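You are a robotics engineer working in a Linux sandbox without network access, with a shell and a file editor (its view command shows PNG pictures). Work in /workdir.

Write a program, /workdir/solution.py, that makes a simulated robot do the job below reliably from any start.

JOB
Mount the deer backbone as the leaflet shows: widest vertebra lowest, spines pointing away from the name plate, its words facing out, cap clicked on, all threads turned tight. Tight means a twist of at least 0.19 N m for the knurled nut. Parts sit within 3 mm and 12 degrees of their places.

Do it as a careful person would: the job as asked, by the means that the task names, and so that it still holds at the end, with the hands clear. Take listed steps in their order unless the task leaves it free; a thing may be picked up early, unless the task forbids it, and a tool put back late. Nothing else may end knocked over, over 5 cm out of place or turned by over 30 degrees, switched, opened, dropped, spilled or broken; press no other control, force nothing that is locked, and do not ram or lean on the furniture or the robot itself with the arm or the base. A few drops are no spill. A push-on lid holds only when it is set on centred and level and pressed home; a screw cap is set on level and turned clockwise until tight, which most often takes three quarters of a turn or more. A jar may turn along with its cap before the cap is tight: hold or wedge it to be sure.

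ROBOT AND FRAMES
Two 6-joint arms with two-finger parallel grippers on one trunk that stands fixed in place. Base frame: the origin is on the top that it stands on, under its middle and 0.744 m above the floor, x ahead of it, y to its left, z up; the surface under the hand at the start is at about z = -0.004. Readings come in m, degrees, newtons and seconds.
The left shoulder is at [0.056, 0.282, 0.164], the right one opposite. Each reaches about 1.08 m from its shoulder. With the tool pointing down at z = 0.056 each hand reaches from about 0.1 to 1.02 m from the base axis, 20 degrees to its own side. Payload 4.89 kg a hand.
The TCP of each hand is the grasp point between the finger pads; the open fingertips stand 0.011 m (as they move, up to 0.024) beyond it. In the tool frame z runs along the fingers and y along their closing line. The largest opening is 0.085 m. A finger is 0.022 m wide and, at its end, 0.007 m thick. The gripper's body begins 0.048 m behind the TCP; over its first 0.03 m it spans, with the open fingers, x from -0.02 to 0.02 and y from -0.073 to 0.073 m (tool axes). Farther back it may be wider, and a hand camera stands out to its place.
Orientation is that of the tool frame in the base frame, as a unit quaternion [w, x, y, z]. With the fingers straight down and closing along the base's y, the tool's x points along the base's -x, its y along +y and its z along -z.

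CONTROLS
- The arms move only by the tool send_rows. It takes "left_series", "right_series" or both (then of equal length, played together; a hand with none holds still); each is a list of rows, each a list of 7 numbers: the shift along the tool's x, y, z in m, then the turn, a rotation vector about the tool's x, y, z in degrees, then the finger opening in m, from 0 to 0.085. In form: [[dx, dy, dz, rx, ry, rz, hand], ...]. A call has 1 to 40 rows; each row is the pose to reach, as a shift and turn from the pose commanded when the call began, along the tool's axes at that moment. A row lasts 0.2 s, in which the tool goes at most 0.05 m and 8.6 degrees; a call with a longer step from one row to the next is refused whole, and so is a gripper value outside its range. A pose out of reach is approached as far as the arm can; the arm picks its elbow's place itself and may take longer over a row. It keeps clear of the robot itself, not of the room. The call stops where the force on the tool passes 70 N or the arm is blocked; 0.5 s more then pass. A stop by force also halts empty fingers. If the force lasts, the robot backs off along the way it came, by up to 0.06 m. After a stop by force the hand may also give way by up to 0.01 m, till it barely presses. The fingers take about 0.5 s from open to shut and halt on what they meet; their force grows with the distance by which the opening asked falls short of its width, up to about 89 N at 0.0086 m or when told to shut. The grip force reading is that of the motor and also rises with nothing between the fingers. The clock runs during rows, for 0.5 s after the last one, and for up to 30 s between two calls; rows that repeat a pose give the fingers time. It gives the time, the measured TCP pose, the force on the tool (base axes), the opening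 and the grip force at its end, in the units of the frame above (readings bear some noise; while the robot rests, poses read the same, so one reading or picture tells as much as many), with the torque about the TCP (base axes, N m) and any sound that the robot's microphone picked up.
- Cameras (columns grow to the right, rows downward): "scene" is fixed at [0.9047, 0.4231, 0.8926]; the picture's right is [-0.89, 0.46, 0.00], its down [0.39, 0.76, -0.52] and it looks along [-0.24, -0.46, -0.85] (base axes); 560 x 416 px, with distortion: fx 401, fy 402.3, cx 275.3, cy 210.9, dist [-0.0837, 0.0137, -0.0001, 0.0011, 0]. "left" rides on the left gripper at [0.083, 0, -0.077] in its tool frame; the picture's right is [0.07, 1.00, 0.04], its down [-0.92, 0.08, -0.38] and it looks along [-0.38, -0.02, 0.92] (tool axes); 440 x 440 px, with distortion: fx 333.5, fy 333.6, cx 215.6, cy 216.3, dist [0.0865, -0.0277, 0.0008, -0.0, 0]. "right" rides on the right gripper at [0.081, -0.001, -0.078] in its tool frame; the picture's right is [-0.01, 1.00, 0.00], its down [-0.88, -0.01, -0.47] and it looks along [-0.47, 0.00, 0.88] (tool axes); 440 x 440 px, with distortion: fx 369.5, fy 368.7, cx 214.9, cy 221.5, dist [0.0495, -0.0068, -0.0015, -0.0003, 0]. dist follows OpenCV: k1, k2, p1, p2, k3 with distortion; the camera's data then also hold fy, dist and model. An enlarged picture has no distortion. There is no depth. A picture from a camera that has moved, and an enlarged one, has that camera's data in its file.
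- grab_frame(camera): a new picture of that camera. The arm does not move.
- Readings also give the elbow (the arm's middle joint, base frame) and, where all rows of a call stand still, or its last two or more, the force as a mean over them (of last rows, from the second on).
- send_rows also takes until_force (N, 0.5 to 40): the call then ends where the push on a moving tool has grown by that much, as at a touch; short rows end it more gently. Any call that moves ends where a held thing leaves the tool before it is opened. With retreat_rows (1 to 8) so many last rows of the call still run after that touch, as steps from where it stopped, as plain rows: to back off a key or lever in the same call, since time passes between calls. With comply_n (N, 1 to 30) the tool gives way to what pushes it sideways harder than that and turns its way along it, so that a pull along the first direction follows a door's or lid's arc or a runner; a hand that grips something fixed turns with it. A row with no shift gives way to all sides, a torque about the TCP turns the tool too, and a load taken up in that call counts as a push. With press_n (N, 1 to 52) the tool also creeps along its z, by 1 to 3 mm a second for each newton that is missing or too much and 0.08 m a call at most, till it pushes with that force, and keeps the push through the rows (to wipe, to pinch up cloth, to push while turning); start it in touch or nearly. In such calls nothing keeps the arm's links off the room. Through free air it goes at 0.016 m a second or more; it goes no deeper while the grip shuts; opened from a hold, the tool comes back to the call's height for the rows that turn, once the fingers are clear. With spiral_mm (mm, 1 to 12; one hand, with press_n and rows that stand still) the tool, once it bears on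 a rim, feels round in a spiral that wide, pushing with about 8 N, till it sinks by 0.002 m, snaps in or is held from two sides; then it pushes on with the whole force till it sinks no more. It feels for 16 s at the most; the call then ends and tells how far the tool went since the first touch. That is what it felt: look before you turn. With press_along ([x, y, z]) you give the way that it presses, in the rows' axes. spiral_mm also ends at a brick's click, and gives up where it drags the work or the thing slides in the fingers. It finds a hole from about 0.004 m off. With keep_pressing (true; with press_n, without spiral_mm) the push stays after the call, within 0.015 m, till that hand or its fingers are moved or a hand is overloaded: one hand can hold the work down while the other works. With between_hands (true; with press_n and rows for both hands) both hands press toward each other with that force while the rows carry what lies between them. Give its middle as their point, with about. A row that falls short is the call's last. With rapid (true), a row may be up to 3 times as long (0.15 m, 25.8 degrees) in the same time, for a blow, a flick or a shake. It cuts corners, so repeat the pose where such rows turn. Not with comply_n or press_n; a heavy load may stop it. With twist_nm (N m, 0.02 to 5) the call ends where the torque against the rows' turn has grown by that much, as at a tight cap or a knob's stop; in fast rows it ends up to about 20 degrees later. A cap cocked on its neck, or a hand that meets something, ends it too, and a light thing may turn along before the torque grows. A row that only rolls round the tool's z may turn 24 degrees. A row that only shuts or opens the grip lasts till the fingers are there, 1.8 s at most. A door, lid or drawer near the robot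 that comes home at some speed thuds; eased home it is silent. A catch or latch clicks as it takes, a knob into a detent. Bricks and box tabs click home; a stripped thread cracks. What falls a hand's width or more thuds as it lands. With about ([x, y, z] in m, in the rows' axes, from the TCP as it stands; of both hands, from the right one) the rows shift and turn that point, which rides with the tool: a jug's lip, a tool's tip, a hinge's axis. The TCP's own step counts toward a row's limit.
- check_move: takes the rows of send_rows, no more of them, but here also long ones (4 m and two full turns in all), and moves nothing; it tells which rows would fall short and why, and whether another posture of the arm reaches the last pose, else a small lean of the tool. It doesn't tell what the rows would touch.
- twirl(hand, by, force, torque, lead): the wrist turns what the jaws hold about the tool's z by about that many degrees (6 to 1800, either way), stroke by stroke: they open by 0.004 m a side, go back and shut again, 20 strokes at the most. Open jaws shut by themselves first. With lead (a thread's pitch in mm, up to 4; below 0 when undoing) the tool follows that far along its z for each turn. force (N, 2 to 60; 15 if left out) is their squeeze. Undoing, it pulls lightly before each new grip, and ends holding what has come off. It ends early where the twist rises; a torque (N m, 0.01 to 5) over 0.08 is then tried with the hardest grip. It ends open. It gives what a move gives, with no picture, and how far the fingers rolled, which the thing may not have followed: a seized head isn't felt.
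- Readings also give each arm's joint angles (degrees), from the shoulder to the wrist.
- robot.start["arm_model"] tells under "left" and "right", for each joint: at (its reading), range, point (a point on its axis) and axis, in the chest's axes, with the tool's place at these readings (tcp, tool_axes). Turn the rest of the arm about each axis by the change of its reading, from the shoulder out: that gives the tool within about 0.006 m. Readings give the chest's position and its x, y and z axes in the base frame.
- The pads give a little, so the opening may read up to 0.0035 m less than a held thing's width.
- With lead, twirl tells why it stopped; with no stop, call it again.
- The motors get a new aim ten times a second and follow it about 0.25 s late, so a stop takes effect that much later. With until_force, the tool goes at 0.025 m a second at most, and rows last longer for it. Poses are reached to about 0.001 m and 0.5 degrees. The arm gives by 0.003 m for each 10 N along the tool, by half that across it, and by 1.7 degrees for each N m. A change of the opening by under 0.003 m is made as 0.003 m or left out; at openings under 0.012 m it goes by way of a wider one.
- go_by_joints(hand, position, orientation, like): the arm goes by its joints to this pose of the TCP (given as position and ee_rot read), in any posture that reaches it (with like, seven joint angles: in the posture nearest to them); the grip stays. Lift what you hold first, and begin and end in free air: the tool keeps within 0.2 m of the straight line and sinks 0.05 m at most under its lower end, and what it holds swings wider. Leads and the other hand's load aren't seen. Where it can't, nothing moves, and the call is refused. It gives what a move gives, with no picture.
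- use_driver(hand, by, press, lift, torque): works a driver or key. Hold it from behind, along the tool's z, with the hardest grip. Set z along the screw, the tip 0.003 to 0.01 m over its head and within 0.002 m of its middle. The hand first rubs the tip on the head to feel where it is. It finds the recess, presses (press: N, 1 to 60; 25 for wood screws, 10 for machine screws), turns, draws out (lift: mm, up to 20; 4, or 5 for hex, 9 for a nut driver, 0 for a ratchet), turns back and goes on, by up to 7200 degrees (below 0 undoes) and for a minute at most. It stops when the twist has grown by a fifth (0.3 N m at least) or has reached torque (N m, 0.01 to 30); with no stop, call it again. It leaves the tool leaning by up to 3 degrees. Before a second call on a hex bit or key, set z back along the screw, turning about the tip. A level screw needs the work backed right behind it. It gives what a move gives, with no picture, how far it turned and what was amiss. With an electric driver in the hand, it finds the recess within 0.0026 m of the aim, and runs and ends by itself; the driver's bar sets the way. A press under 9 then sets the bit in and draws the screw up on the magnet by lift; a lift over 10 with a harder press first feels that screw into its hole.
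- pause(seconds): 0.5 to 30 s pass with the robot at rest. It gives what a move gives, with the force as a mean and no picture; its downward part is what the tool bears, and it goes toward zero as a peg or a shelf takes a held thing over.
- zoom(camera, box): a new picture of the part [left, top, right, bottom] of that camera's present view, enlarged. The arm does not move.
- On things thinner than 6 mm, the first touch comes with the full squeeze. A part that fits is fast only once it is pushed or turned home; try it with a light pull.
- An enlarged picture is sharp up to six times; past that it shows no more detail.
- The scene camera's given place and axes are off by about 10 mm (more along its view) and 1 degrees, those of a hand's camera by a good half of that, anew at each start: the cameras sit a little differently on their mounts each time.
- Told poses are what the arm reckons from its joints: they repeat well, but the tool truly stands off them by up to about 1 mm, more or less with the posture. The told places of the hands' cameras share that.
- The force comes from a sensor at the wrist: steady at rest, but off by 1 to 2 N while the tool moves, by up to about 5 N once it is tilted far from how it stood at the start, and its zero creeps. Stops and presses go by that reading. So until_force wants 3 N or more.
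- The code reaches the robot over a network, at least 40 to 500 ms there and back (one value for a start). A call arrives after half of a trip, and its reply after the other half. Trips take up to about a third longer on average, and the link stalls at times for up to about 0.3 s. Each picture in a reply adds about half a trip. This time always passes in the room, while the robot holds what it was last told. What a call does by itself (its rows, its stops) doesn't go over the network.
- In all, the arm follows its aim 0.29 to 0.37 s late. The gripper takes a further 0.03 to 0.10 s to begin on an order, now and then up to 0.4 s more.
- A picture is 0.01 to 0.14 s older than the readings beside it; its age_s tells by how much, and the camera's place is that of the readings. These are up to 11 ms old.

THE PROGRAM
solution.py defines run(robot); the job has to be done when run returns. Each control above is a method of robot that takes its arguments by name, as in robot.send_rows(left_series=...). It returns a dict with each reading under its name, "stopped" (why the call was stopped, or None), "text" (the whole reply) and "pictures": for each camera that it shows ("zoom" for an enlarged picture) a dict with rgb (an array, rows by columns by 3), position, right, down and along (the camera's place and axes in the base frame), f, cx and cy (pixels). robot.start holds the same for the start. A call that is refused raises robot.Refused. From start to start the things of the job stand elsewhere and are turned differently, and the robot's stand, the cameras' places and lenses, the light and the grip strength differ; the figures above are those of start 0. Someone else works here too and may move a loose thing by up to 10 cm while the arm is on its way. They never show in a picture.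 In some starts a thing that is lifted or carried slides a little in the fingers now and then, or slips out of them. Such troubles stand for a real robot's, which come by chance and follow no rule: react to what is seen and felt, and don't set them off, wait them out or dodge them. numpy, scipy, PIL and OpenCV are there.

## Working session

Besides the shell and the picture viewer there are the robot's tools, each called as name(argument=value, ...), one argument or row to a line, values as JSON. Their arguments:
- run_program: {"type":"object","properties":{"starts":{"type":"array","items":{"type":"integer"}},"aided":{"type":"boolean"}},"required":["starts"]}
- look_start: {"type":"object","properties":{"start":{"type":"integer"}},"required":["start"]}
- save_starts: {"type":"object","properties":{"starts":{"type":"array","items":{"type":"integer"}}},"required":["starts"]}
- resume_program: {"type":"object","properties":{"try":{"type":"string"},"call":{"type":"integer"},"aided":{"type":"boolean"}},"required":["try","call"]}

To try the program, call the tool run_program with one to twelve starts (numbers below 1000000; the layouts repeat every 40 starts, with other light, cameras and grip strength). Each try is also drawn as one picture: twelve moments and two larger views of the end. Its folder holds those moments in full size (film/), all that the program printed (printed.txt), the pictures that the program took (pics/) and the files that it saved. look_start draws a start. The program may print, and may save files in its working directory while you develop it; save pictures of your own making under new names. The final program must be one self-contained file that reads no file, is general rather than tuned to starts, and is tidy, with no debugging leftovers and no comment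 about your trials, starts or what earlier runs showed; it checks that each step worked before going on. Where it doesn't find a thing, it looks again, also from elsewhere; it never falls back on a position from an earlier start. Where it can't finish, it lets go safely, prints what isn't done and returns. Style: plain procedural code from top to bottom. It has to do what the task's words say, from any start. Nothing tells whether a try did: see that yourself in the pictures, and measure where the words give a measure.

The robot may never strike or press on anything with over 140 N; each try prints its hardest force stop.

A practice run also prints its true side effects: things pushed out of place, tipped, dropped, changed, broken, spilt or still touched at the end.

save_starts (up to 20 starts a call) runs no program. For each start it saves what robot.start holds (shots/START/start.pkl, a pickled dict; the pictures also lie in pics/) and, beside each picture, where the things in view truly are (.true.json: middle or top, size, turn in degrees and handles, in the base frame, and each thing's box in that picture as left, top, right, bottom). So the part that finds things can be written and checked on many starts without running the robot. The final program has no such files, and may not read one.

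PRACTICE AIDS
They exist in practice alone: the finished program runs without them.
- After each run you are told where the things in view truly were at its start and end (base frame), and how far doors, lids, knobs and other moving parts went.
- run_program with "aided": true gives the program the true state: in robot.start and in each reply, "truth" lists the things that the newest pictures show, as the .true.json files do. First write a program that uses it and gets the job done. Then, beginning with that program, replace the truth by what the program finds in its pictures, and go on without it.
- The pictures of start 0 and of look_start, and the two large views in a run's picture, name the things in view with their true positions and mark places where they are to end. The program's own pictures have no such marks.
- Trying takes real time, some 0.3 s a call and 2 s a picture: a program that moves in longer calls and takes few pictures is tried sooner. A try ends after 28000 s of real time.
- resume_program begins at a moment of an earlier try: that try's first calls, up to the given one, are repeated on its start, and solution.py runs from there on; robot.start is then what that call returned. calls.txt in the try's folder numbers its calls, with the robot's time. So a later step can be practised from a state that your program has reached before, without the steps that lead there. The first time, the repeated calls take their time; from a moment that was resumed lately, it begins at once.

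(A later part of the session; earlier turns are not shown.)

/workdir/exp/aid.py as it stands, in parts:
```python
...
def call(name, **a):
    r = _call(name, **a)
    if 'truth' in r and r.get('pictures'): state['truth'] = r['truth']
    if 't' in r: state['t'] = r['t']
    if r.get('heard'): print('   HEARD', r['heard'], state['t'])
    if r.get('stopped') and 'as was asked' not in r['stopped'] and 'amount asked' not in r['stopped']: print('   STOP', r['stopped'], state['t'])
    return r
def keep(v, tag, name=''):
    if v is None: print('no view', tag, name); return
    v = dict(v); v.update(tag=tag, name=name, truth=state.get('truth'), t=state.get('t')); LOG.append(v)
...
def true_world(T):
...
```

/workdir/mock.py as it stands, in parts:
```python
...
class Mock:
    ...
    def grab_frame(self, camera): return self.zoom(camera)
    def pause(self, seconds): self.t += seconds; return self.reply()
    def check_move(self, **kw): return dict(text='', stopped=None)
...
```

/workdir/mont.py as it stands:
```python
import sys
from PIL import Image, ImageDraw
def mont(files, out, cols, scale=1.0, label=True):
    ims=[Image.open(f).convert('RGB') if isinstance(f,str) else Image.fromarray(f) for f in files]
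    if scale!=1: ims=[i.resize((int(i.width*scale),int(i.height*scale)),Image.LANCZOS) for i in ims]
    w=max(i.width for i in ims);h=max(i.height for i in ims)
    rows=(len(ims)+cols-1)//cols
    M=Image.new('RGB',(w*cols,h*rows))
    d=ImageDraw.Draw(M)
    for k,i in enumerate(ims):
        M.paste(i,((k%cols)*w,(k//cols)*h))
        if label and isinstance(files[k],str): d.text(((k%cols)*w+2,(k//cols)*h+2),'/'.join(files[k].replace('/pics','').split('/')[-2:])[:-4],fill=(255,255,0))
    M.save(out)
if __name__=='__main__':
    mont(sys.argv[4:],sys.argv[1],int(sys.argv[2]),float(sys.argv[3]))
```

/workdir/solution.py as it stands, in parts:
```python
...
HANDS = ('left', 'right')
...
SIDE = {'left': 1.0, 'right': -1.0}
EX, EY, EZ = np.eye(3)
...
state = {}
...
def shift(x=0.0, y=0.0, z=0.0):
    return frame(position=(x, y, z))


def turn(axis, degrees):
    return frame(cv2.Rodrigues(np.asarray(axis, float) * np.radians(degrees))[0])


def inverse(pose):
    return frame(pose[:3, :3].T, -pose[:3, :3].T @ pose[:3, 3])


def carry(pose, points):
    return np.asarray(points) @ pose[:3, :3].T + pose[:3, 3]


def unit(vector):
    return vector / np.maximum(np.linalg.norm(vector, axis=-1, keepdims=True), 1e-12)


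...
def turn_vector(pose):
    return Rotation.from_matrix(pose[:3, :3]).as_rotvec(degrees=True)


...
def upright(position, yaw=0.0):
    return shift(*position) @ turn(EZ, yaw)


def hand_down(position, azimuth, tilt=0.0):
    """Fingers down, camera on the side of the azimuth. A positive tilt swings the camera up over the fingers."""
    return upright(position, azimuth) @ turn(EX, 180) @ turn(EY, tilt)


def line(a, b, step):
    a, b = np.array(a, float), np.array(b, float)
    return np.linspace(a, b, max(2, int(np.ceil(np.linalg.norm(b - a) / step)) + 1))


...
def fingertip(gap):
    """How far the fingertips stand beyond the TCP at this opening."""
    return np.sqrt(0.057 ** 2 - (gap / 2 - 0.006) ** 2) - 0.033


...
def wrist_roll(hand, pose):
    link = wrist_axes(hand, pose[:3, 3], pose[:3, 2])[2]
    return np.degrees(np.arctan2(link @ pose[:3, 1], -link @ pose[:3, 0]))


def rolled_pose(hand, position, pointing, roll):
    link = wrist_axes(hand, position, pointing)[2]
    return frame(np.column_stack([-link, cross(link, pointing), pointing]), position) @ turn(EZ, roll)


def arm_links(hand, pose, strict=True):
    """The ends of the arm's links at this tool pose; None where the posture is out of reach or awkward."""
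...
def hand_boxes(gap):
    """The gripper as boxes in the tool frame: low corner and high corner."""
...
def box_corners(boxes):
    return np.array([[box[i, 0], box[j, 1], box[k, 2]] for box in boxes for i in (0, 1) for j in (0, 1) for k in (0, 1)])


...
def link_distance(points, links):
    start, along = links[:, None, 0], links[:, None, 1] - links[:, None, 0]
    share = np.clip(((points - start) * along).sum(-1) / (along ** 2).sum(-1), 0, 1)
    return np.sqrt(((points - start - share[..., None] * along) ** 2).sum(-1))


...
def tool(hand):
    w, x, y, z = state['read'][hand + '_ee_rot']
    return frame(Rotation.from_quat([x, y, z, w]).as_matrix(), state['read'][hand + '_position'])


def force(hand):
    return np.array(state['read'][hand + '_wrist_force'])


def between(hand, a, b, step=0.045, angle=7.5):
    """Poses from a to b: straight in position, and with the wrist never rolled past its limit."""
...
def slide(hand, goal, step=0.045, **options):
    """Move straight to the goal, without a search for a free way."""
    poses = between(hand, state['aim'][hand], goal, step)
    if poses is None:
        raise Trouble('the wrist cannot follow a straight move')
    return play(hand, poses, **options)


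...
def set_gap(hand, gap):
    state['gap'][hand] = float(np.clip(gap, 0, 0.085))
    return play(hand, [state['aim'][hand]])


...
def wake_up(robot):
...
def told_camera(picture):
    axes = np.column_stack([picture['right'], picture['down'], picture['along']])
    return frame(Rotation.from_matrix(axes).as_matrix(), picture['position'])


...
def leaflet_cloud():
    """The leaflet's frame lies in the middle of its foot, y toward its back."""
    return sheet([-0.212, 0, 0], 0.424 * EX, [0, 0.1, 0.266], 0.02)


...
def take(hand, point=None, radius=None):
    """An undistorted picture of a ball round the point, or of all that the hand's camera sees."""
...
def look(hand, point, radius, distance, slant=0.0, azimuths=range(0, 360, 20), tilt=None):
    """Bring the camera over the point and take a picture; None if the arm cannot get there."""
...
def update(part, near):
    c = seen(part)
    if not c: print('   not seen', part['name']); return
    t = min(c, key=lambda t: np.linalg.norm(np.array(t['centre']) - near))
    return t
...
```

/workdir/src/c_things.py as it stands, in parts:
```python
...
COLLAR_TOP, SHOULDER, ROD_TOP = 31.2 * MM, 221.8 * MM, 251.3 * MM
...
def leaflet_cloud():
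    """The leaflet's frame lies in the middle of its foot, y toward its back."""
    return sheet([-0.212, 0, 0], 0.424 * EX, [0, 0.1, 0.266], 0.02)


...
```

View /workdir/tmp/m.png

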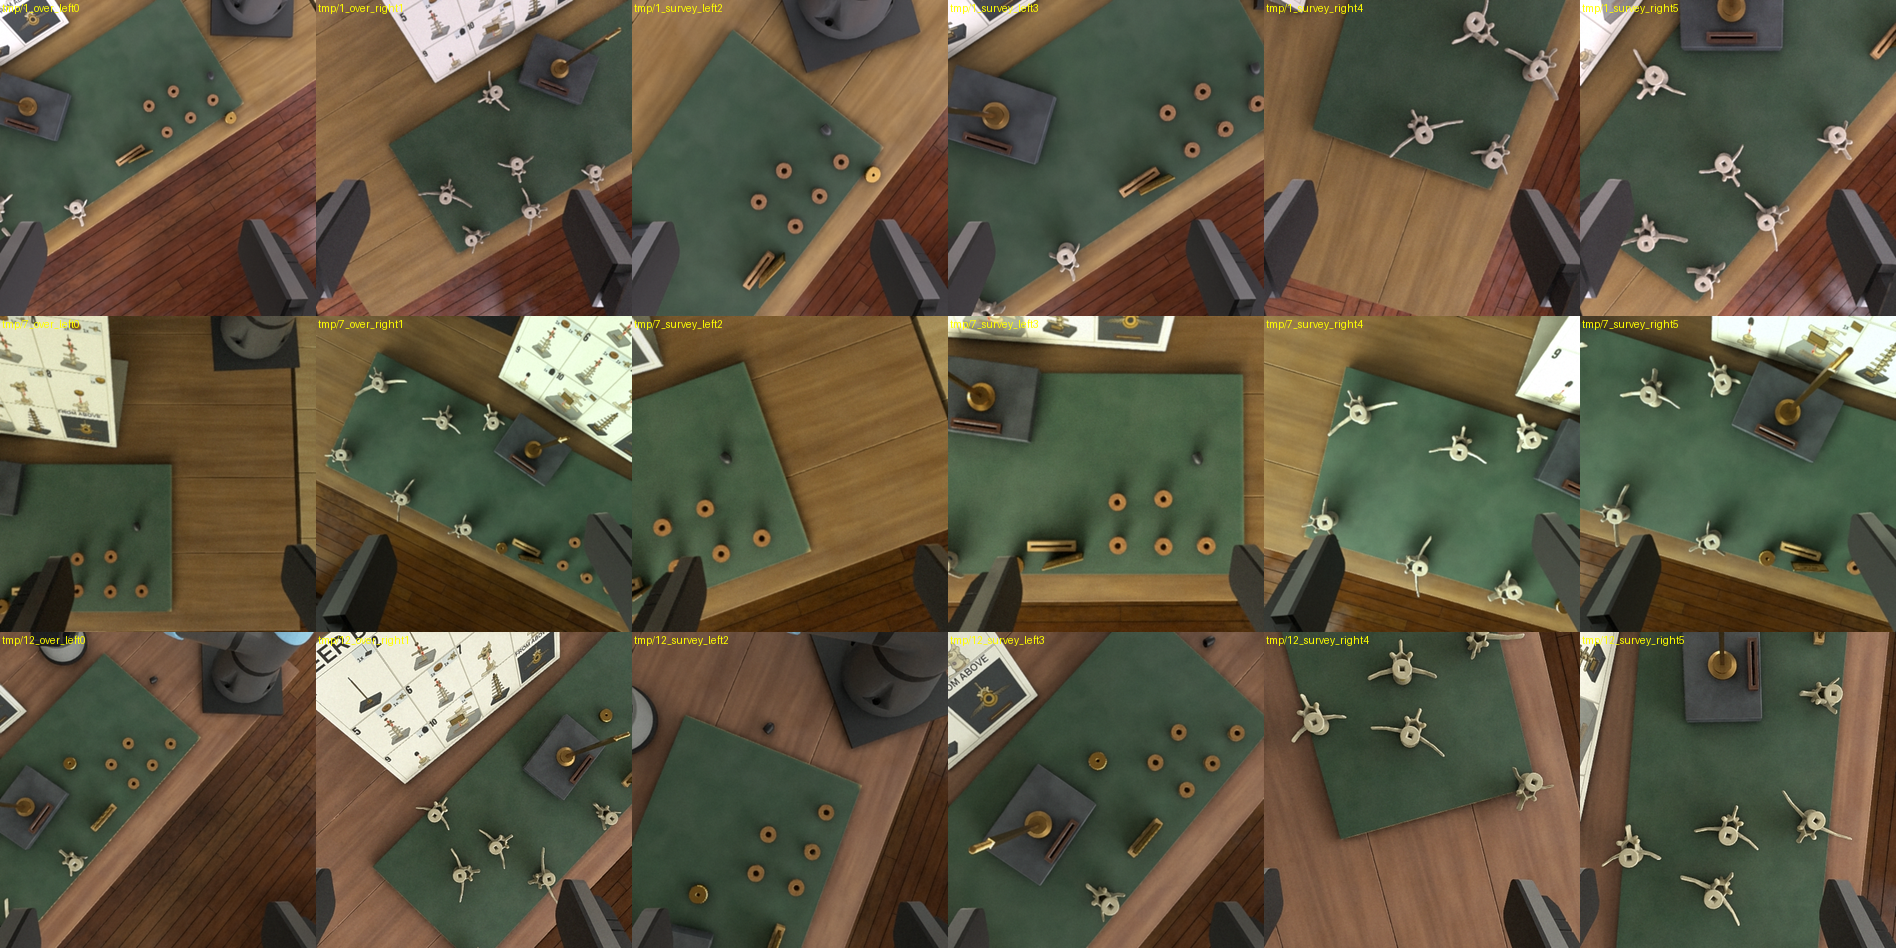

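```bash
cd /workdir && cat > exp/e8.py <<'EOF'
def rows_to(hand, poses):
    back = inverse(state['aim'][hand])
    return [[*map(float, (back @ p)[:3, 3]), *map(float, turn_vector(back @ p)), float(state['gap'][hand])] for p in poses]
def leaf():
    c = [t for t in state['truth'] if 'leaflet' in t['name']]
    return c and (c[0]['centre'], c[0]['yaw'], c[0]['tilt'])
def run(robot):
    if 'arm_model' not in robot.start: robot.start['arm_model'] = {h: {'point': [[0.06, 0.42 * SIDE[h], 0]]} for h in HANDS}
    if 'left_position' not in robot.start: robot.start.update(robot.pause(seconds=0.5))
    robot.start['pictures'] = {}
    wake_up(robot); h = 'left'; state['gap'][h] = 0.009
    goal = rolled_pose(h, np.array([0.41, 0.09, 0.28]), unit(np.array([0.97, -0.26, 0])), 0)
    mid = tool(h).copy(); mid[2, 3] = 0.28
    slide(h, mid)
    r = robot.check_move(left_series=rows_to(h, between(h, mid, goal))); print(r)
    far = rolled_pose(h, np.array([1.0, 0.0, 0.28]), -EZ, 100)
    r = robot.check_move(left_series=rows_to(h, between(h, mid, far))); print(r)
    L = upright([0.193, -0.017, -0.005], 95) @ shift(y=-0.0965); state['clouds']['leaflet'] = carry(L, leaflet_cloud())
    state['clouds']['stand'] = line([0.428, 0.086, 0], [0.428, 0.086, 0.26], 0.01)
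    keep(look(h, carry(L, [0.2, 0.09, 0.1]), None, 0.42, 45, [70, 60, 50], -22), 'leaf'); print(leaf())
    keep(look(h, carry(L, [0.1, 0.1, 0.2]), None, 0.35, 0, [180, 160, 140], 20), 'leaf'); print(leaf())
    slide(h, mid)
    for p in between(h, mid, goal)[8::2]:
        r = slide(h, p); print(tool(h)[:3, 3], r['left_joint angles'], r['stopped'], (link_distance(state['clouds']['leaflet'], arm_links(h, tool(h), False)).min(1)).round(3))
        if r['stopped']: break
    robot.grab_frame(camera='scene')
EOF
cat src/[a-d]_*.py exp/aid.py exp/e8.py > solution.py
```

```text
(no output)
```

resume_program(
  try="011_start13",
  call=161,
  aided=true,
)

```text
start 13: the program ran to its end; ended at 266 s after 17 calls; force stops 0; side effects: bone acorn is still touched; picture: runs/012_start13/film.png
truly, at the start (base frame, m): slate specimen stand middle [0.428, 0.086, 0.129], turned -53.0 degrees; loin vertebra middle [0.497, -0.436, 0.018], turned 126.0 degrees; cork disc middle [0.6, 0.132, 0.014], turned 109.0 degrees; loin vertebra middle [0.647, -0.042, 0.018], turned 97.0 degrees; cork disc middle [0.601, 0.199, 0.014], turned -76.0 degrees; loin vertebra middle [0.471, -0.176, 0.017], turned -54.0 degrees; cork disc middle [0.598, 0.263, 0.014], turned 105.0 degrees; loin vertebra middle [0.683, -0.429, 0.013], turned 50.0 degrees; cork disc middle [0.538, 0.129, 0.014], turned -79.0 degrees; loin vertebra middle [0.376, -0.265, 0.016], turned 88.0 degrees; cork disc middle [0.533, 0.191, 0.014], turned -106.0 degrees; loin vertebra middle [0.638, -0.238, 0.016], turned 61.0 degrees; name plate middle [0.625, 0.042, 0.019], turned -88.0 degrees; knurled nut middle [0.614, -0.136, 0.011], turned -46.0 degrees; acorn cap middle [0.525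, 0.331, 0.002], turned 164.0 degrees; backbone project board middle [0.508, -0.091, 0.004], turned 93.0 degrees
truly, at the end (base frame, m): slate specimen stand middle [0.426, 0.087, 0.129], turned -53.0 degrees; loin vertebra middle [0.497, -0.435, 0.018], turned 127.0 degrees; cork disc middle [0.597, 0.133, 0.014], turned 109.0 degrees; loin vertebra middle [0.654, -0.043, 0.021], turned 102.0 degrees; cork disc middle [0.599, 0.2, 0.014], turned -75.0 degrees; loin vertebra middle [0.47, -0.175, 0.017], turned -53.0 degrees; cork disc middle [0.595, 0.264, 0.014], turned 105.0 degrees; loin vertebra middle [0.684, -0.427, 0.013], turned 49.0 degrees; cork disc middle [0.535, 0.13, 0.014], turned -79.0 degrees; loin vertebra middle [0.376, -0.265, 0.016], turned 88.0 degrees; cork disc middle [0.53, 0.192, 0.014], turned -106.0 degrees; loin vertebra middle [0.638, -0.236, 0.016], turned 62.0 degrees; name plate middle [0.611, 0.043, 0.014], turned -88.0 degrees; knurled nut middle [0.613, -0.134, 0.011], turned -45.0 degrees; acorn cap middle [0.451, 0.119, 0.275], turned 171.0 degrees; backbone leaflet middle [0.181, -0.028, 0.128], turned 97.0 degrees
9, 0.2, 0.014], 'size': [0.024, 0.024, 0.006], 'yaw': -75.0, 'tilt': 0, 'foot_top_z': [0.012, 0.017]}, {'name': 'loin vertebra', 'centre': [0.47, -0.175, 0.017], 'size': [0.096, 0.056, 0.027], 'yaw': -53.0, 'tilt': 0, 'foot_top_z': [0.004, 0.031]}, {'name': 'cork disc', 'centre': [0.595, 0.264, 0.014], 'size': [0.024, 0.024, 0.006], 'yaw': 105.0, 'tilt': 0, 'foot_top_z': [0.012, 0.017]}, {'name': 'loin vertebra', 'centre': [0.684, -0.427, 0.013], 'size': [0.082, 0.057, 0.026], 'yaw': 49.0, 'tilt': 10, 'foot_top_z': [-0.009, 0.034]}, {'name': 'cork disc', 'centre': [0.535, 0.13, 0.014], 'size': [0.024, 0.024, 0.006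], 'yaw': -79.0, 'tilt': 0, 'foot_top_z': [0.012, 0.017]}, {'name': 'loin vertebra', 'centre': [0.376, -0.265, 0.016], 'size': [0.067, 0.058, 0.025], 'yaw': 88.0, 'tilt': 0, 'foot_top_z': [0.004, 0.029]}, {'name': 'cork disc', 'centre': [0.53, 0.192, 0.014], 'size': [0.024, 0.024, 0.006], 'yaw': -106.0, 'tilt': 0, 'foot_top_z': [0.012, 0.017]}, {'name': 'loin vertebra', 'centre': [0.638, -0.236, 0.016], 'size': [0.053, 0.059, 0.024], 'yaw': 62.0, 'tilt': 0, 'foot_top_z': [0.004, 0.028]}, {'name': 'name plate', 'centre': [0.611, 0.043, 0.014], 'size': [0.059, 0.003, 0.031], 'yaw': -88.0, 'tilt': 90, 'foot_top_z': [0.012, 0.015]}, {'name': 'knurled nut', 'centre': [0.613, -0.134, 0.011], 'size': [0.027, 0.027, 0.014], 'yaw': -45.0, 'tilt': 0, 'foot_top_z': [0.004, 0.017]}, {'name': 'acorn cap', 'centre': [0.523, 0.331, 0.254], 'size': [0.015, 0.015, 0.019], 'yaw': 165.0, 'tilt': 90, 'foot_top_z': [0.246, 0.262]}], 'pictures': {}}
[]
([0.193, -0.017, 0.128], 95.0, 0)
[0.4709 0.2217 0.2794] [5.3, -22.5, 0.0, 135.2, 151.4, 84.0, -61.0] None [0.173 0.174 0.424 0.267 0.178 0.163 0.253]
[0.4612 0.1978 0.2797] [9.9, -20.7, 0.0, 142.3, 172.0, 86.2, -50.2] None [0.183 0.184 0.428 0.227 0.123 0.108 0.207]
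[0.4497 0.1739 0.28  ] [16.0, -14.1, 0.0, 147.3, 194.5, 91.1, -39.1] None [0.196 0.194 0.42  0.193 0.072 0.061 0.157]
[0.4384 0.1502 0.2798] [22.6, -3.4, 0.0, 149.5, 217.2, 97.1, -27.9] None [0.212 0.197 0.392 0.164 0.032 0.03  0.108]
[0.4266 0.126  0.2803] [29.5, 8.4, 0.0, 148.7, 236.9, 104.1, -16.6] None [0.228 0.191 0.354 0.132 0.005 0.003 0.064]
   STOP stopped in row 2 (left hand): the arm was blocked; the commanded pose is now the measured one 265.7
[0.4264 0.1255 0.2809] [29.6, 8.5, 0.0, 148.6, 237.0, 104.2, -16.5] stopped in row 2 (left hand): the arm was blocked; the commanded pose is now the measured one [0.228 0.192 0.355 0.131 0.004 0.003 0.065]
```

```bash
cd /workdir && cut -c1-700 runs/012_start13/printed.txt | head -2 | sed "s/'truth.*//"; python3 mont.py tmp/m.png 3 1.2 runs/012_start13/pics/*zoom.png $(ls runs/012_start13/pics/*scene.png | tail -1)
```

```text
{'stopped': None, 'text': 'every row is in reach', 'every row is in reach': '', 
{'stopped': None, 'text': 'left hand would fall short: row 9, 10, 11, 12, 13 (row 9: joint 3 at its end (1 is at the shoulder); short by 0.011 m and 0.0 degrees; no clear posture reaches the last pose from here)', 'left hand would fall short': 'row 9, 10, 11, 12, 13 (row 9: joint 3 at its end (1 is at the shoulder); short by 0.011 m and 0.0 degrees; no clear posture reaches the last pose from here)', 
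```

View /workdir/tmp/m.png

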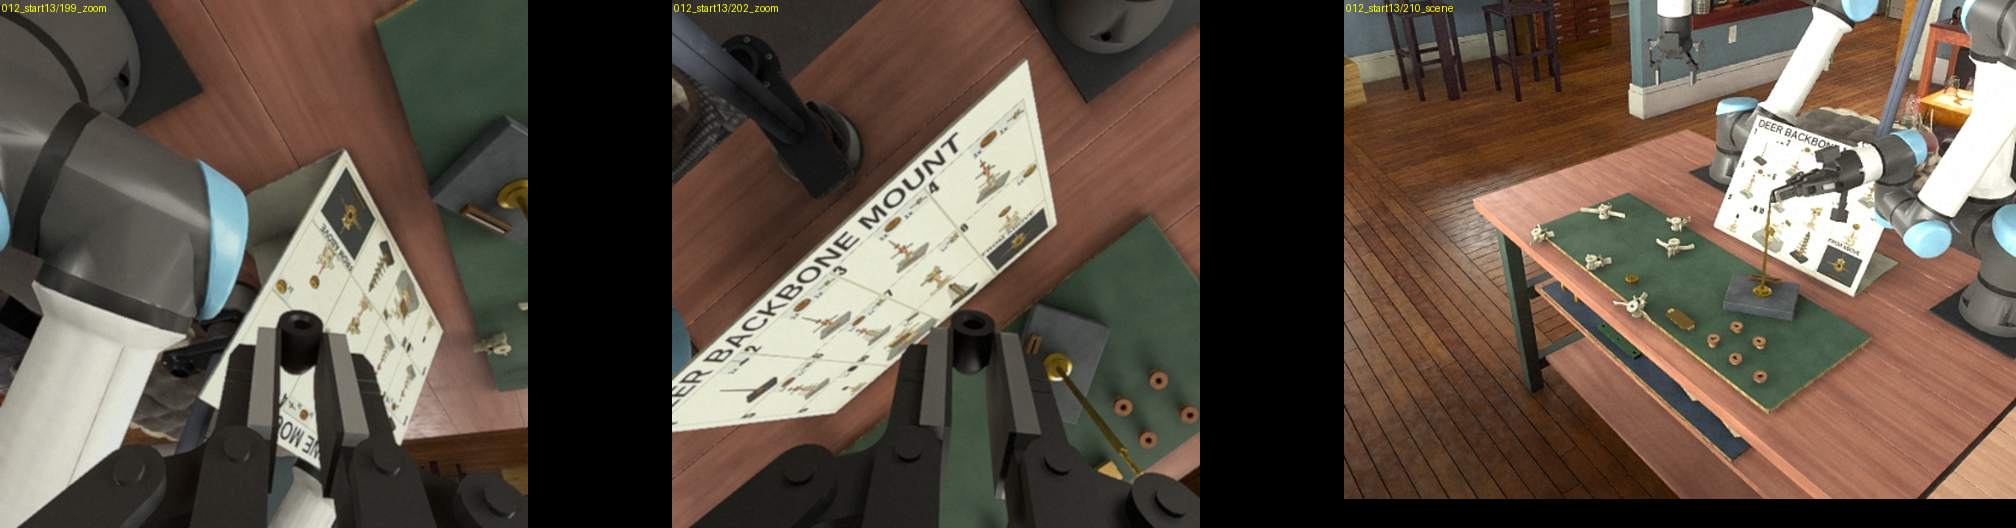

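```bash
cd /workdir && cat > tmp/tri.py <<'EOF'
import json,numpy as np,sys,cv2
sys.path.insert(0,'/workdir'); import mock
exec(open('/workdir/solution.py').read()); wake_up(mock.Mock(13))
A=json.load(open('runs/012_start13/pics/199_zoom.json')); B=json.load(open('runs/012_start13/pics/202_zoom.json'))
def ray(p,u): C=told_camera(p); return C[:3,3], unit(C[:3,:3]@[(u[0]-p['cx'])/p['f'],(u[1]-p['cy'])/p['f'],1])
def tri(a,b):
    R=[ray(A,np.array(a)/1.2),ray(B,(np.array(b)-[672,0])/1.2)]
    M=[np.eye(3)-np.outer(d,d) for o,d in R]; return np.linalg.solve(sum(M),sum(m@o for m,(o,d) in zip(M,R)))
L=upright([0.193,-0.017,-0.005],95)
print(carry(inverse(L),[tri((345,150),(1056,224)),tri((200,398),(1027,60))]))
def plane(p,u,z): o,d=ray(p,np.array(u)/1.2); return o+d*(z-o[2])/d[2]
print('foot',carry(inverse(L),[plane(B,(1056-672,224),-0.005),plane(B,(835-672,413),-0.005),plane(B,(1027-672,60),0.26),plane(B,(0,378),0.26)]))
print('pole',plane(B,(815-672,150),0.0),plane(B,(770-672,70),0.1))
EOF
python3 tmp/tri.py
```

```text
[[ 0.2138 -0.1008  0.0149]
 [ 0.2117  0.0475  0.2729]]
foot [[ 0.218  -0.1014 -0.    ]
 [-0.2104 -0.107  -0.    ]
 [ 0.2172  0.0516  0.265 ]
 [-0.1379  0.0496  0.265 ]]
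pole [-0.0027 -0.0052  0.    ] [-0.0658  0.023   0.1   ]
```

```bash
cd /workdir
cat > ds.py <<'EOF'
import pickle,cv2,glob,sys
sys.path.insert(0,'/workdir')
from mont import mont
def load(s,run='011'): return pickle.load(open(f'/workdir/runs/{run}_start{s}/log.pkl','rb'))
def show(items,cols,scale,out='/workdir/tmp/m.png'):
    import numpy as np
    ims=[]
    for lab,im in items:
        im=np.ascontiguousarray(cv2.resize(im,None,fx=scale,fy=scale,interpolation=cv2.INTER_AREA))
        cv2.putText(im,str(lab),(2,11),0,0.4,(255,255,0),1); ims.append(im)
    h=max(i.shape[0] for i in ims); w=max(i.shape[1] for i in ims)
    M=np.zeros((h*((len(ims)+cols-1)//cols),w*cols,3),np.uint8)
    for k,i in enumerate(ims): M[k//cols*h:k//cols*h+i.shape[0],k%cols*w:k%cols*w+i.shape[1]]=i
    cv2.imwrite(out,M[:,:,::-1])
EOF
python3 - <<'EOF'
from ds import *
it=[]
for s,ns in ((3,('bone0','disc0','nut')),(7,('bone5','cap','plate'))):
    L=load(s)
    for n in ns:
        for tag in ('top','hover','held','target'):
            v=[v for v in L['views'] if v['name']==n and v['tag']==tag][0]; it.append((f'{s} {n} {tag}',v['rgb']))
show(it,6,0.7)
EOF
```

```text
(no output)
```

View /workdir/tmp/m.png

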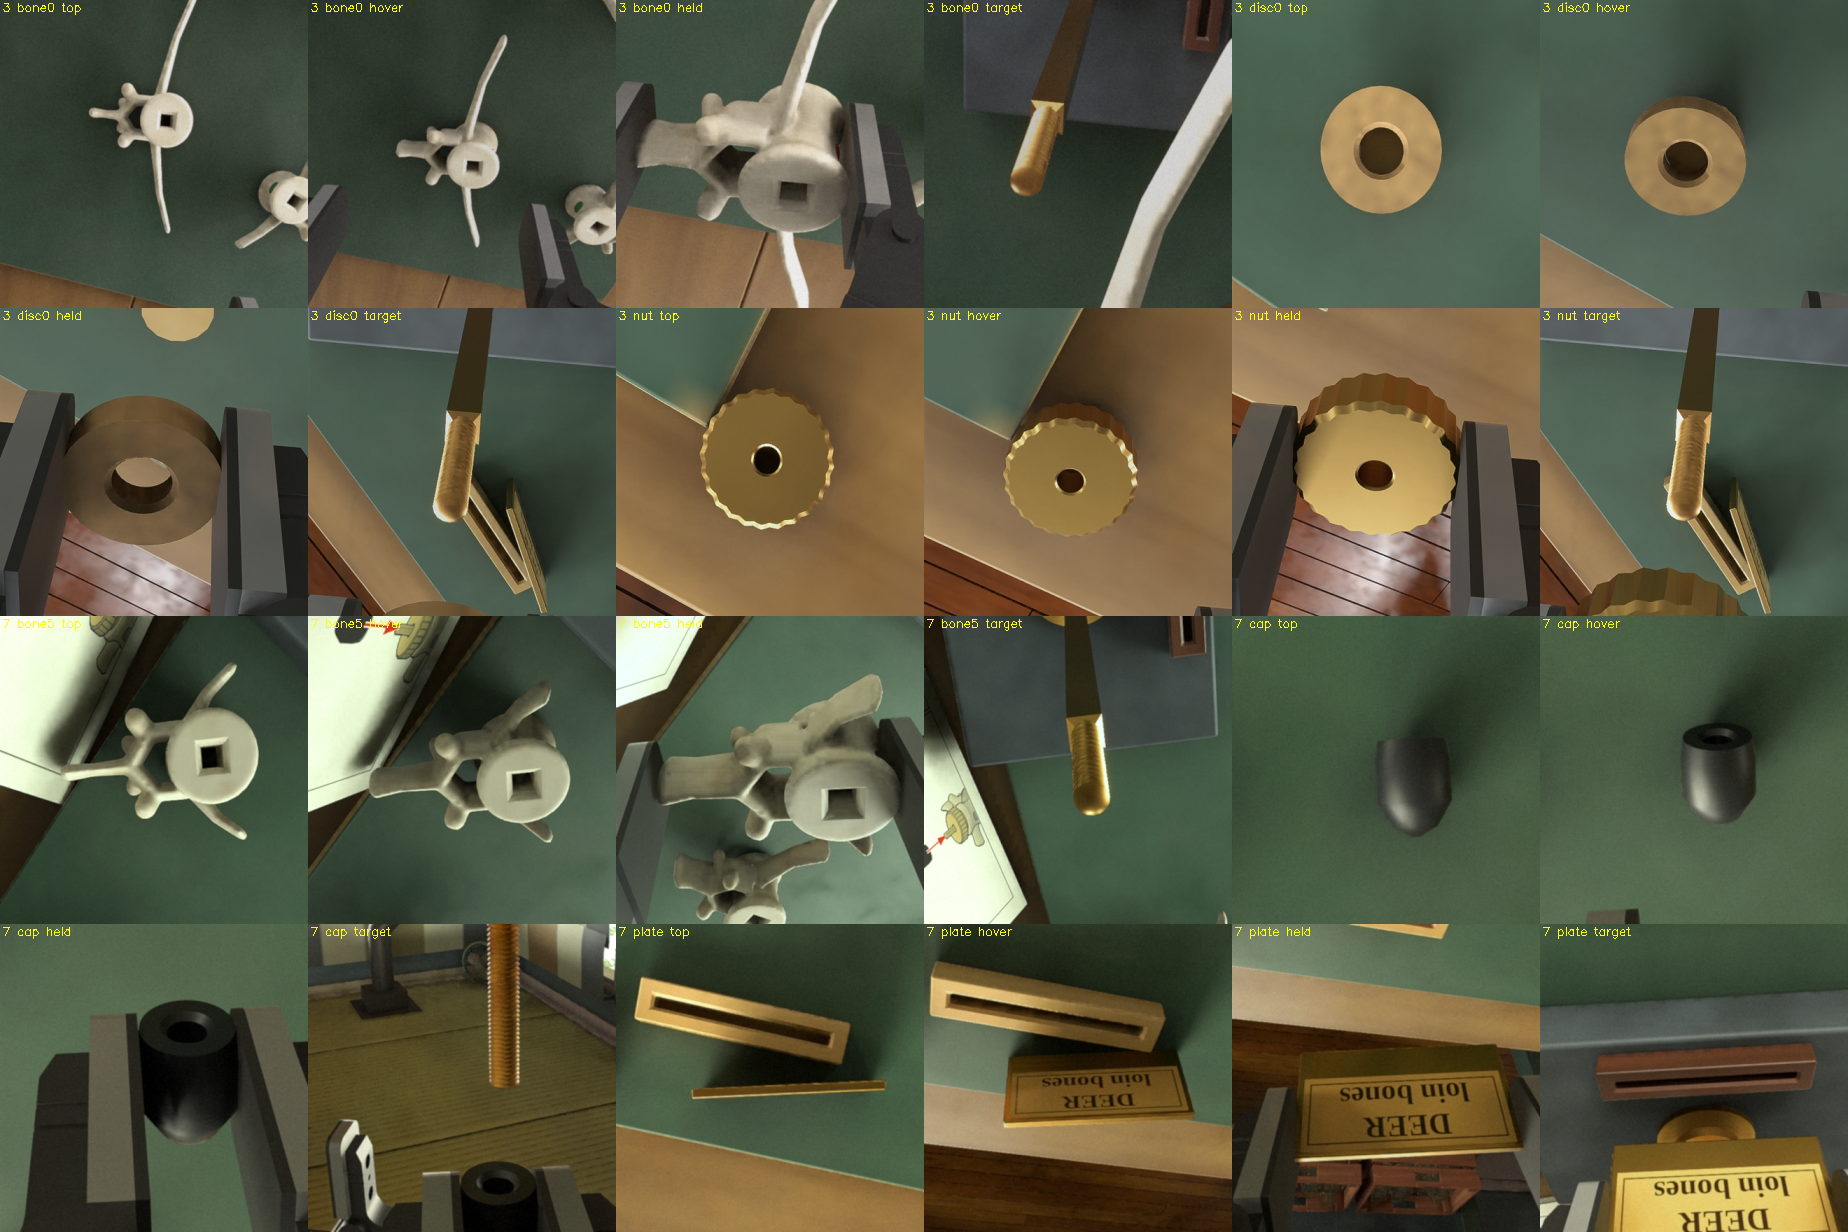

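```bash
cd /workdir && head -3 runs/005_start0/calls.txt; grep -n "^roll" runs/005_start0/printed.txt | cut -c1-170 | sed -n '15,30p'; awk '{print}' runs/005_start0/calls.txt | sed -n '190,200p' | tr '\n' ';'; cat exp/e5.py | head -20
```

```text
1 1.5 s send_rows
2 2.6 s pause
3 3.6 s pause
import pickle, time
def run(robot):
    wake_up(robot)
    LOG = []
    def snap(hand, box, tag):
        r = robot.zoom(camera=hand, box=box) if box else robot.grab_frame(camera=hand)
        p = dict(list(r['pictures'].values())[0]); p.update(hand=hand, tag=tag, truth=r.get('truth'), box=box)
        LOG.append(p); return p
    for hand in HANDS:
        p = tool(hand); p[2, 3] = 0.38; slide(hand, p)
    for hand in HANDS:
        R = hand_down((0, 0, 0), 180, 25)
        goal = shift(*(np.array([0.46 - 0.04 * SIDE[hand], 0.2 * SIDE[hand] - 0.04, 0.66]) - (R @ state['mount'][hand])[:3, 3])) @ R
        t = time.time()
        travel(hand, goal)
        print(hand, time.time() - t, wrist_roll(hand, tool(hand)), state['read'][hand + '_joint angles'], arm_links(hand, tool(hand))[3, 0].round(3), state['read'][hand + '_elbow'])
    for hand in HANDS:
        snap(hand, [0, 0, 440, 440], 'over')
    p = snap('scene', None, 'scene')
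    pickle.dump(LOG, open('log.pkl', 'wb'))
```

```bash
cd /workdir && wc -l runs/00[456]_start0/calls.txt; grep -n "^roll" runs/006_start0/printed.txt | cut -c1-150 | sed -n '14,45p' | awk 'NR<8 || NR%3==0'; sed -n '38,50p' runs/006_start0/calls.txt | tr '\n' ';'
```

```text
  157 runs/004_start0/calls.txt
  177 runs/005_start0/calls.txt
  297 runs/006_start0/calls.txt
  631 total
34:roll -330.0 t=316.6 p=[ 0.4938 -0.0587  0.2548] j=165.0 F=[-0.2, 0.0, 0.6] T=[0.01, -0.04, 0.01] gap=0.0364 gf=0.1 None None
36:roll 327.2 t=322.6 p=[ 0.4938 -0.0586  0.2542] j=-162.3 F=[-0.4, 0.6, 0.1] T=[-0.05, -0.06, -0.1] gap=0.0277 gf=34.4 stopped in row 14 (left hand):
39:roll -262.2 t=326.8 p=[ 0.4939 -0.0587  0.2541] j=100.1 F=[-0.2, 0.0, 0.5] T=[0.0, -0.02, 0.02] gap=0.0364 gf=0.1 None None
41:roll 2.0 t=328.8 p=[ 0.4937 -0.0585  0.2541] j=98.4 F=[-0.3, 0.1, 0.5] T=[0.01, -0.02, 0.13] gap=0.0274 gf=51.7 None None
42:roll 2.0 t=329.7 p=[ 0.4937 -0.0585  0.2541] j=96.4 F=[-0.4, 0.1, 0.4] T=[-0.01, -0.05, 0.14] gap=0.0274 gf=52.1 None None
43:roll 2.0 t=330.6 p=[ 0.4937 -0.0585  0.2541] j=94.5 F=[-0.8, 0.1, 0.5] T=[0.0, -0.09, 0.17] gap=0.0274 gf=52.0 None None
44:roll 2.0 t=331.6 p=[ 0.4937 -0.0585  0.2541] j=92.3 F=[-0.3, 0.0, 0.1] T=[-0.01, -0.04, 0.19] gap=0.0274 gf=52.1 None None
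46:roll 2.0 t=333.4 p=[ 0.4937 -0.0585  0.2541] j=88.5 F=[-0.2, 0.0, 0.5] T=[0.0, -0.01, 0.21] gap=0.0274 gf=52.4 None None
49:roll 2.0 t=336.2 p=[ 0.4937 -0.0585  0.2541] j=82.4 F=[-0.4, 0.2, 0.1] T=[-0.01, -0.03, 0.2] gap=0.0274 gf=52.1 None None
52:roll 2.0 t=338.9 p=[ 0.4937 -0.0584  0.2541] j=76.5 F=[-0.4, 0.4, 1.0] T=[-0.04, -0.03, 0.18] gap=0.0274 gf=51.7 None None
55:roll 2.0 t=341.7 p=[ 0.4937 -0.0584  0.2541] j=70.6 F=[-0.9, -0.2, 0.4] T=[0.03, -0.1, 0.2] gap=0.0274 gf=51.9 None None
58:roll 2.0 t=344.6 p=[ 0.4937 -0.0583  0.2541] j=64.4 F=[-0.5, -0.7, 0.1] T=[0.11, -0.04, 0.22] gap=0.0274 gf=52.0 None None
61:roll 2.0 t=347.4 p=[ 0.4937 -0.0582  0.2541] j=58.3 F=[-0.8, -0.1, 1.0] T=[0.04, -0.09, 0.16] gap=0.0274 gf=52.3 None None
64:roll 2.0 t=350.1 p=[ 0.4937 -0.0582  0.2541] j=52.5 F=[-0.6, -0.1, 0.5] T=[0.01, -0.09, 0.16] gap=0.0274 gf=52.4 None None
38 42.6 s grab_frame;39 42.7 s zoom;40 45.1 s send_rows;41 47.2 s send_rows;42 48.3 s send_rows;43 48.4 s grab_frame;44 48.5 s zoom;45 51.0 s send_rows;46 53.6 s send_rows;47 54.5 s send_rows;48 56.0 s send_rows;49 57.3 s send_rows;50 59.6 s send_rows;
```

```bash
cd /workdir && grep -n " 326.8 " runs/006_start0/calls.txt; python3 - <<'EOF'
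s=open('src/c_things.py').read()
s=s.replace("[0, 0.1, 0.266]","[0, 0.15, 0.266]")
open('src/c_things.py','w').write(s)
EOF
cat > exp/e9.py <<'EOF'
def roll(h, deg, **kw):
    n = int(np.ceil(abs(deg) / 24))
    r = call('send_rows', **{h + '_series': [[0, 0, 0, 0, 0, deg * k / n, state['gap'][h]] for k in list(range(1, n + 1)) + [n, n]]}, **kw)
    state['aim'][h] = state['aim'][h] @ turn(EZ, deg); return r
def tr(*names):
    T = call('grab_frame', camera='scene')['truth']
    print('   TRUTH', [(t['name'][:5], t['centre'], t['yaw'], t['tilt']) for n in names for t in T if n in t['name']]); return T
def run(robot):
    if 'arm_model' not in robot.start: robot.start['arm_model'] = {h: {'point': [[0.06, 0.42 * SIDE[h], 0]]} for h in HANDS}
    robot.start['pictures'] = {}
    wake_up(robot); h = 'left'; T = tr('nut', 'stand')
    set_gap(h, 0.02)
    r = slide(h, state['aim'][h] @ shift(z=0.005), 0.002); print('press', force(h))
    out = []
    for i in range(26):
        r = roll(h, 8); out.append((8 * i + 8, r[h + '_ft_torque'][2], r[h + '_wrist_force'][2]))
        if abs(out[-1][1]) > 0.62 or r.get('heard'): break
        if i in (4, 9): tr('nut', 'stand')
    print(out); tr('nut', 'stand')
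    slide(h, state['aim'][h] @ shift(z=-0.005), 0.002); set_gap(h, 0.04); slide(h, shift(z=0.07) @ state['aim'][h])
    T = tr('nut', 'stand'); P = true_world(T); state['clouds'] = {}
    cap = P['cap']; tip = carry(P['stand']['pose'], [0, 0, ROD_TOP * state['scale']])
    G = hand_down([0, 0, 0.0095], -90, -50) @ shift(z=0.003 - fingertip(0.015))
    A = cap['pose'] @ G; lift = state['board_z'] + 0.0015 - carry(A, box_corners(hand_boxes(0.015)))[:, 2].min(); print('lift', lift, A[:3, 2])
    A = shift(z=lift) @ A; G = inverse(cap['pose']) @ A
    state['gap'][h] = 0.028; slide(h, shift(z=0.3) @ A); slide(h, shift(z=0.03) @ A); slide(h, A, 0.005, until_force=5); set_gap(h, 0.008); slide(h, shift(z=0.3) @ A)
    take(h, carry(tool(h), [0, 0, 0.02]), 0.025); tr('cap')
    goals = [upright(tip, a) @ G for a in range(0, 360, 15)]; goals = [g for g in goals if arm_links(h, g) is not None]
    B = min(goals, key=lambda g: abs(wrist_roll(h, g)))
    slide(h, shift(z=0.04) @ B); slide(h, shift(z=0.004) @ B, 0.01); take(h, tip, 0.025); f0 = force(h)
    r = slide(h, shift(z=-0.014) @ B, 0.001, until_force=4); print(tool(h)[:3, 3] - B[:3, 3], force(h) - f0); tr('cap', 'stand'); take(h, tip, 0.025)
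    set_gap(h, 0.03); slide(h, shift(z=0.04) @ B); state['gap'][h] = 0
    C = rolled_pose(h, tip + (fingertip(0) + 0.02) * EZ, -EZ, 0); slide(h, shift(z=0.02) @ C); slide(h, C, 0.01); take(h, tip, 0.025); f0 = force(h)
    slide(h, shift(z=-0.02) @ C, 0.002, until_force=4); print('touch', tool(h)[2, 3] - fingertip(0) - tip[2], force(h) - f0, state['read'][h + '_finger_gap'])
    for i in range(20):
        r = slide(h, shift(z=-0.0012) @ state['aim'][h]); print(round(1000 * (tool(h)[2, 3] - fingertip(0) - tip[2]), 1), force(h) - f0, end='; ')
        if force(h)[2] > 56: break
    slide(h, C, 0.01); take(h, tip, 0.025); tr('cap', 'nut', 'stand')
EOF
cat src/[a-d]_*.py exp/aid.py exp/e9.py > solution.py
```

```text
195:195 326.8 s send_rows
```

resume_program(
  try="006_start0",
  call=195,
  aided=true,
)

```text
start 0: the program ran to its end; ended at 415 s after 80 calls; force stops 0; side effects: bone stand is still touched; bone acorn was dropped, not set down; picture: runs/013_start0/film.png
truly, at the start (base frame, m): slate specimen stand middle [0.494, -0.058, 0.131], turned -166.0 degrees; loin vertebra middle [0.609, -0.375, 0.019], turned 121.0 degrees; cork disc middle [0.585, 0.167, 0.015], turned 105.0 degrees; loin vertebra middle [0.707, -0.226, 0.019], turned 108.0 degrees; cork disc middle [0.57, 0.23, 0.015], turned 111.0 degrees; loin vertebra middle [0.512, -0.251, 0.018], turned -163.0 degrees; cork disc middle [0.558, 0.292, 0.015], turned 118.0 degrees; loin vertebra middle [0.687, -0.443, 0.018], turned -63.0 degrees; cork disc middle [0.518, 0.152, 0.015], turned 113.0 degrees; loin vertebra middle [0.647, 0.023, 0.017], turned -45.0 degrees; cork disc middle [0.509, 0.216, 0.015], turned -83.0 degrees; loin vertebra middle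 [0.393, 0.023, 0.017], turned 158.0 degrees; name plate middle [0.619, 0.08, 0.02], turned -74.0 degrees; knurled nut middle [0.417, 0.126, 0.012], turned -91.0 degrees; acorn cap middle [0.436, 0.294, 0.012], turned 168.0 degrees; backbone project board middle [0.532, -0.071, 0.005], turned 103.0 degrees
truly, at the end (base frame, m): slate specimen stand middle [0.494, -0.06, 0.131], turned 35.0 degrees; loin vertebra middle [0.487, -0.048, 0.051], turned 33.0 degrees; loin vertebra middle [0.486, -0.048, 0.086], turned 34.0 degrees; cork disc middle [0.494, -0.06, 0.103], turned -49.0 degrees; loin vertebra middle [0.486, -0.047, 0.12], turned 34.0 degrees; cork disc middle [0.495, -0.059, 0.136], turned -41.0 degrees; loin vertebra middle [0.485, -0.047, 0.152], turned 37.0 degrees; cork disc middle [0.494, -0.06, 0.169], turned -45.0 degrees; loin vertebra middle [0.485, -0.047, 0.184], turned 34.0 degrees; cork disc middle [0.495, -0.06, 0.2], turned 121.0 degrees; loin vertebra middle [0.485, -0.046, 0.215], turned 34.0 degrees; name plate middle [0.619, 0.08, 0.02], turned -74.0 degrees; knurled nut middle [0.494, -0.06, 0.234], turned 75.0 degrees; acorn cap middle [0.405, -0.124, 0.012], turned 165.0 degrees; backbone project board middle [0.532, -0.071, 0.005], turned 103.0 degrees; backbone leaflet middle [0.224, -0.165, 0.128], turned 105.0 degrees
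   TRUTH [('knurl', [0.494, -0.059, 0.234], -79.0, 0), ('slate', [0.494, -0.059, 0.131], -167.0, 0)]
press [-1.6  1.1 11. ]
   TRUTH [('knurl', [0.494, -0.06, 0.234], -118.0, 0), ('slate', [0.494, -0.06, 0.131], -169.0, 0)]
   TRUTH [('knurl', [0.494, -0.06, 0.234], -158.0, 0), ('slate', [0.494, -0.06, 0.131], 155.0, 0)]
[(8, 0.16, 11.3), (16, 0.23, 11.0), (24, 0.28, 11.6), (32, 0.36, 11.4), (40, 0.34, 10.7), (48, 0.37, 10.7), (56, 0.33, 10.7), (64, 0.34, 10.8), (72, 0.35, 10.6), (80, 0.32, 11.0), (88, 0.4, 10.4), (96, 0.39, 10.2), (104, 0.34, 11.5), (112, 0.41, 10.6), (120, 0.38, 11.0), (128, 0.36, 11.3), (136, 0.34, 10.8), (144, 0.39, 10.1), (152, 0.33, 10.4), (160, 0.4, 11.2), (168, 0.46, 10.7), (176, 0.34, 11.2), (184, 0.39, 11.0), (192, 0.34, 11.1), (200, 0.42, 11.2), (208, 0.4, 11.0)]
   TRUTH [('knurl', [0.494, -0.06, 0.234], 76.0, 0), ('slate', [0.494, -0.06, 0.131], 35.0, 0)]
   TRUTH [('knurl', [0.494, -0.06, 0.234], 75.0, 0), ('slate', [0.494, -0.06, 0.131], 35.0, 0)]
lift 0.0038687970359088646 [ 0.1446  0.6263 -0.766 ]
   TRUTH [('acorn', [0.437, 0.293, 0.312], 171.0, 87)]
[-0.0008 -0.0005  0.0001] [ 0.5 -0.4  1.4]
   TRUTH [('acorn', [0.494, -0.061, 0.266], -165.0, 7), ('slate', [0.494, -0.06, 0.131], 35.0, 0)]
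   HEARD thud 387.6
touch -0.0002833308830735848 [0.4 0.3 0.4] 0.0
-0.3 [0.1 0.3 2.5]; -0.3 [-0.3  0.7  4.5]; -0.3 [-0.6  0.9  6.7]; -0.3 [-0.8  1.3 10.9]; -0.4 [-1.3  1.4 13. ]; -0.4 [-1.4  1.6 15. ]; -0.4 [-1.7  2.  17.1]; -0.4 [-1.6  1.8 19. ]; -0.4 [-1.9  2.2 21. ]; -0.4 [-2.3  2.4 25.4]; -0.4 [-2.5  2.6 27.3]; -0.5 [-2.7  2.8 29.4]; -0.5 [-2.8  2.8 31.5]; -0.5 [-0.4  1.1 33.1]; -0.5 [-3.4  3.1 37.6]; -0.5 [-1.   1.7 39.1]; -0.5 [-3.6  3.6 41.7]; -0.5 [-1.6  2.3 43.6]; -0.5 [-1.6  2.5 45.3]; -0.5 [-2.3  2.9 49.2];    TRUTH [('acorn', [0.405, -0.124, 0.012], 165.0, 87), ('knurl', [0.494, -0.06, 0.234], 75.0, 0), ('slate', [0.494, -0.06, 0.131], 35.0, 0)]
```

```bash
cd /workdir
ls runs/013_start0/pics | grep zoom.png; python3 mont.py tmp/m.png 3 1 $(ls runs/013_start0/pics/*zoom.png | head -3)
```

```text
280_zoom.png
284_zoom.png
287_zoom.png
292_zoom.png
316_zoom.png
```

View /workdir/tmp/m.png

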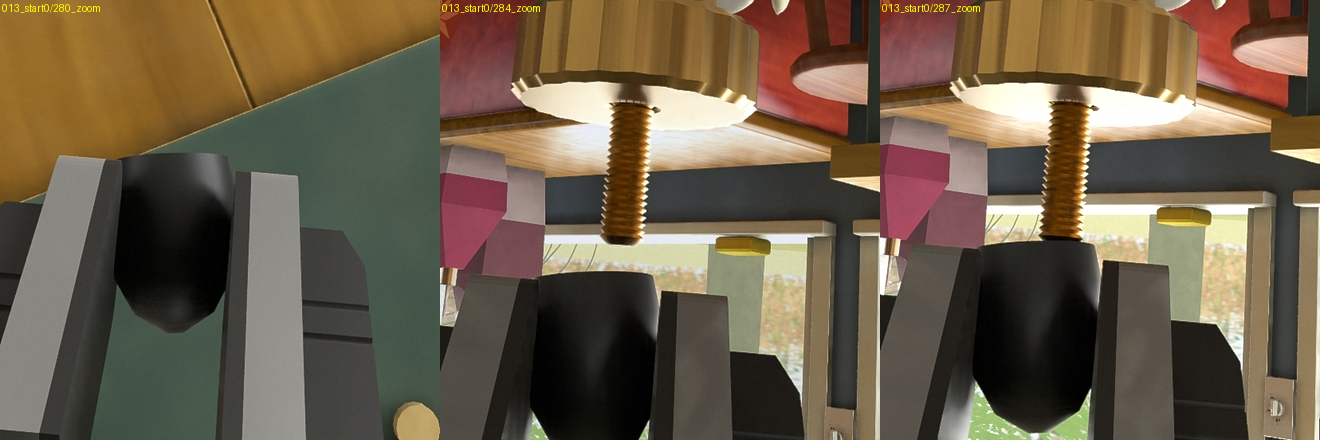

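```bash
cd /workdir && python3 - <<'EOF'
from ds import *
it=[]
for s,h in ((4,'left'),(18,'right')):
    L=load(s)
    V=[v for v in L['views'] if v['hand']==h]
    for tag in ('stand_top','stand_base','stand_tip'):
        for v in [v for v in V if v['tag']==tag][:2 if tag=='stand_base' else 1] : it.append((f'{s} {tag}',v['rgb']))
show(it,4,1)
EOF
```

```text
(no output)
```

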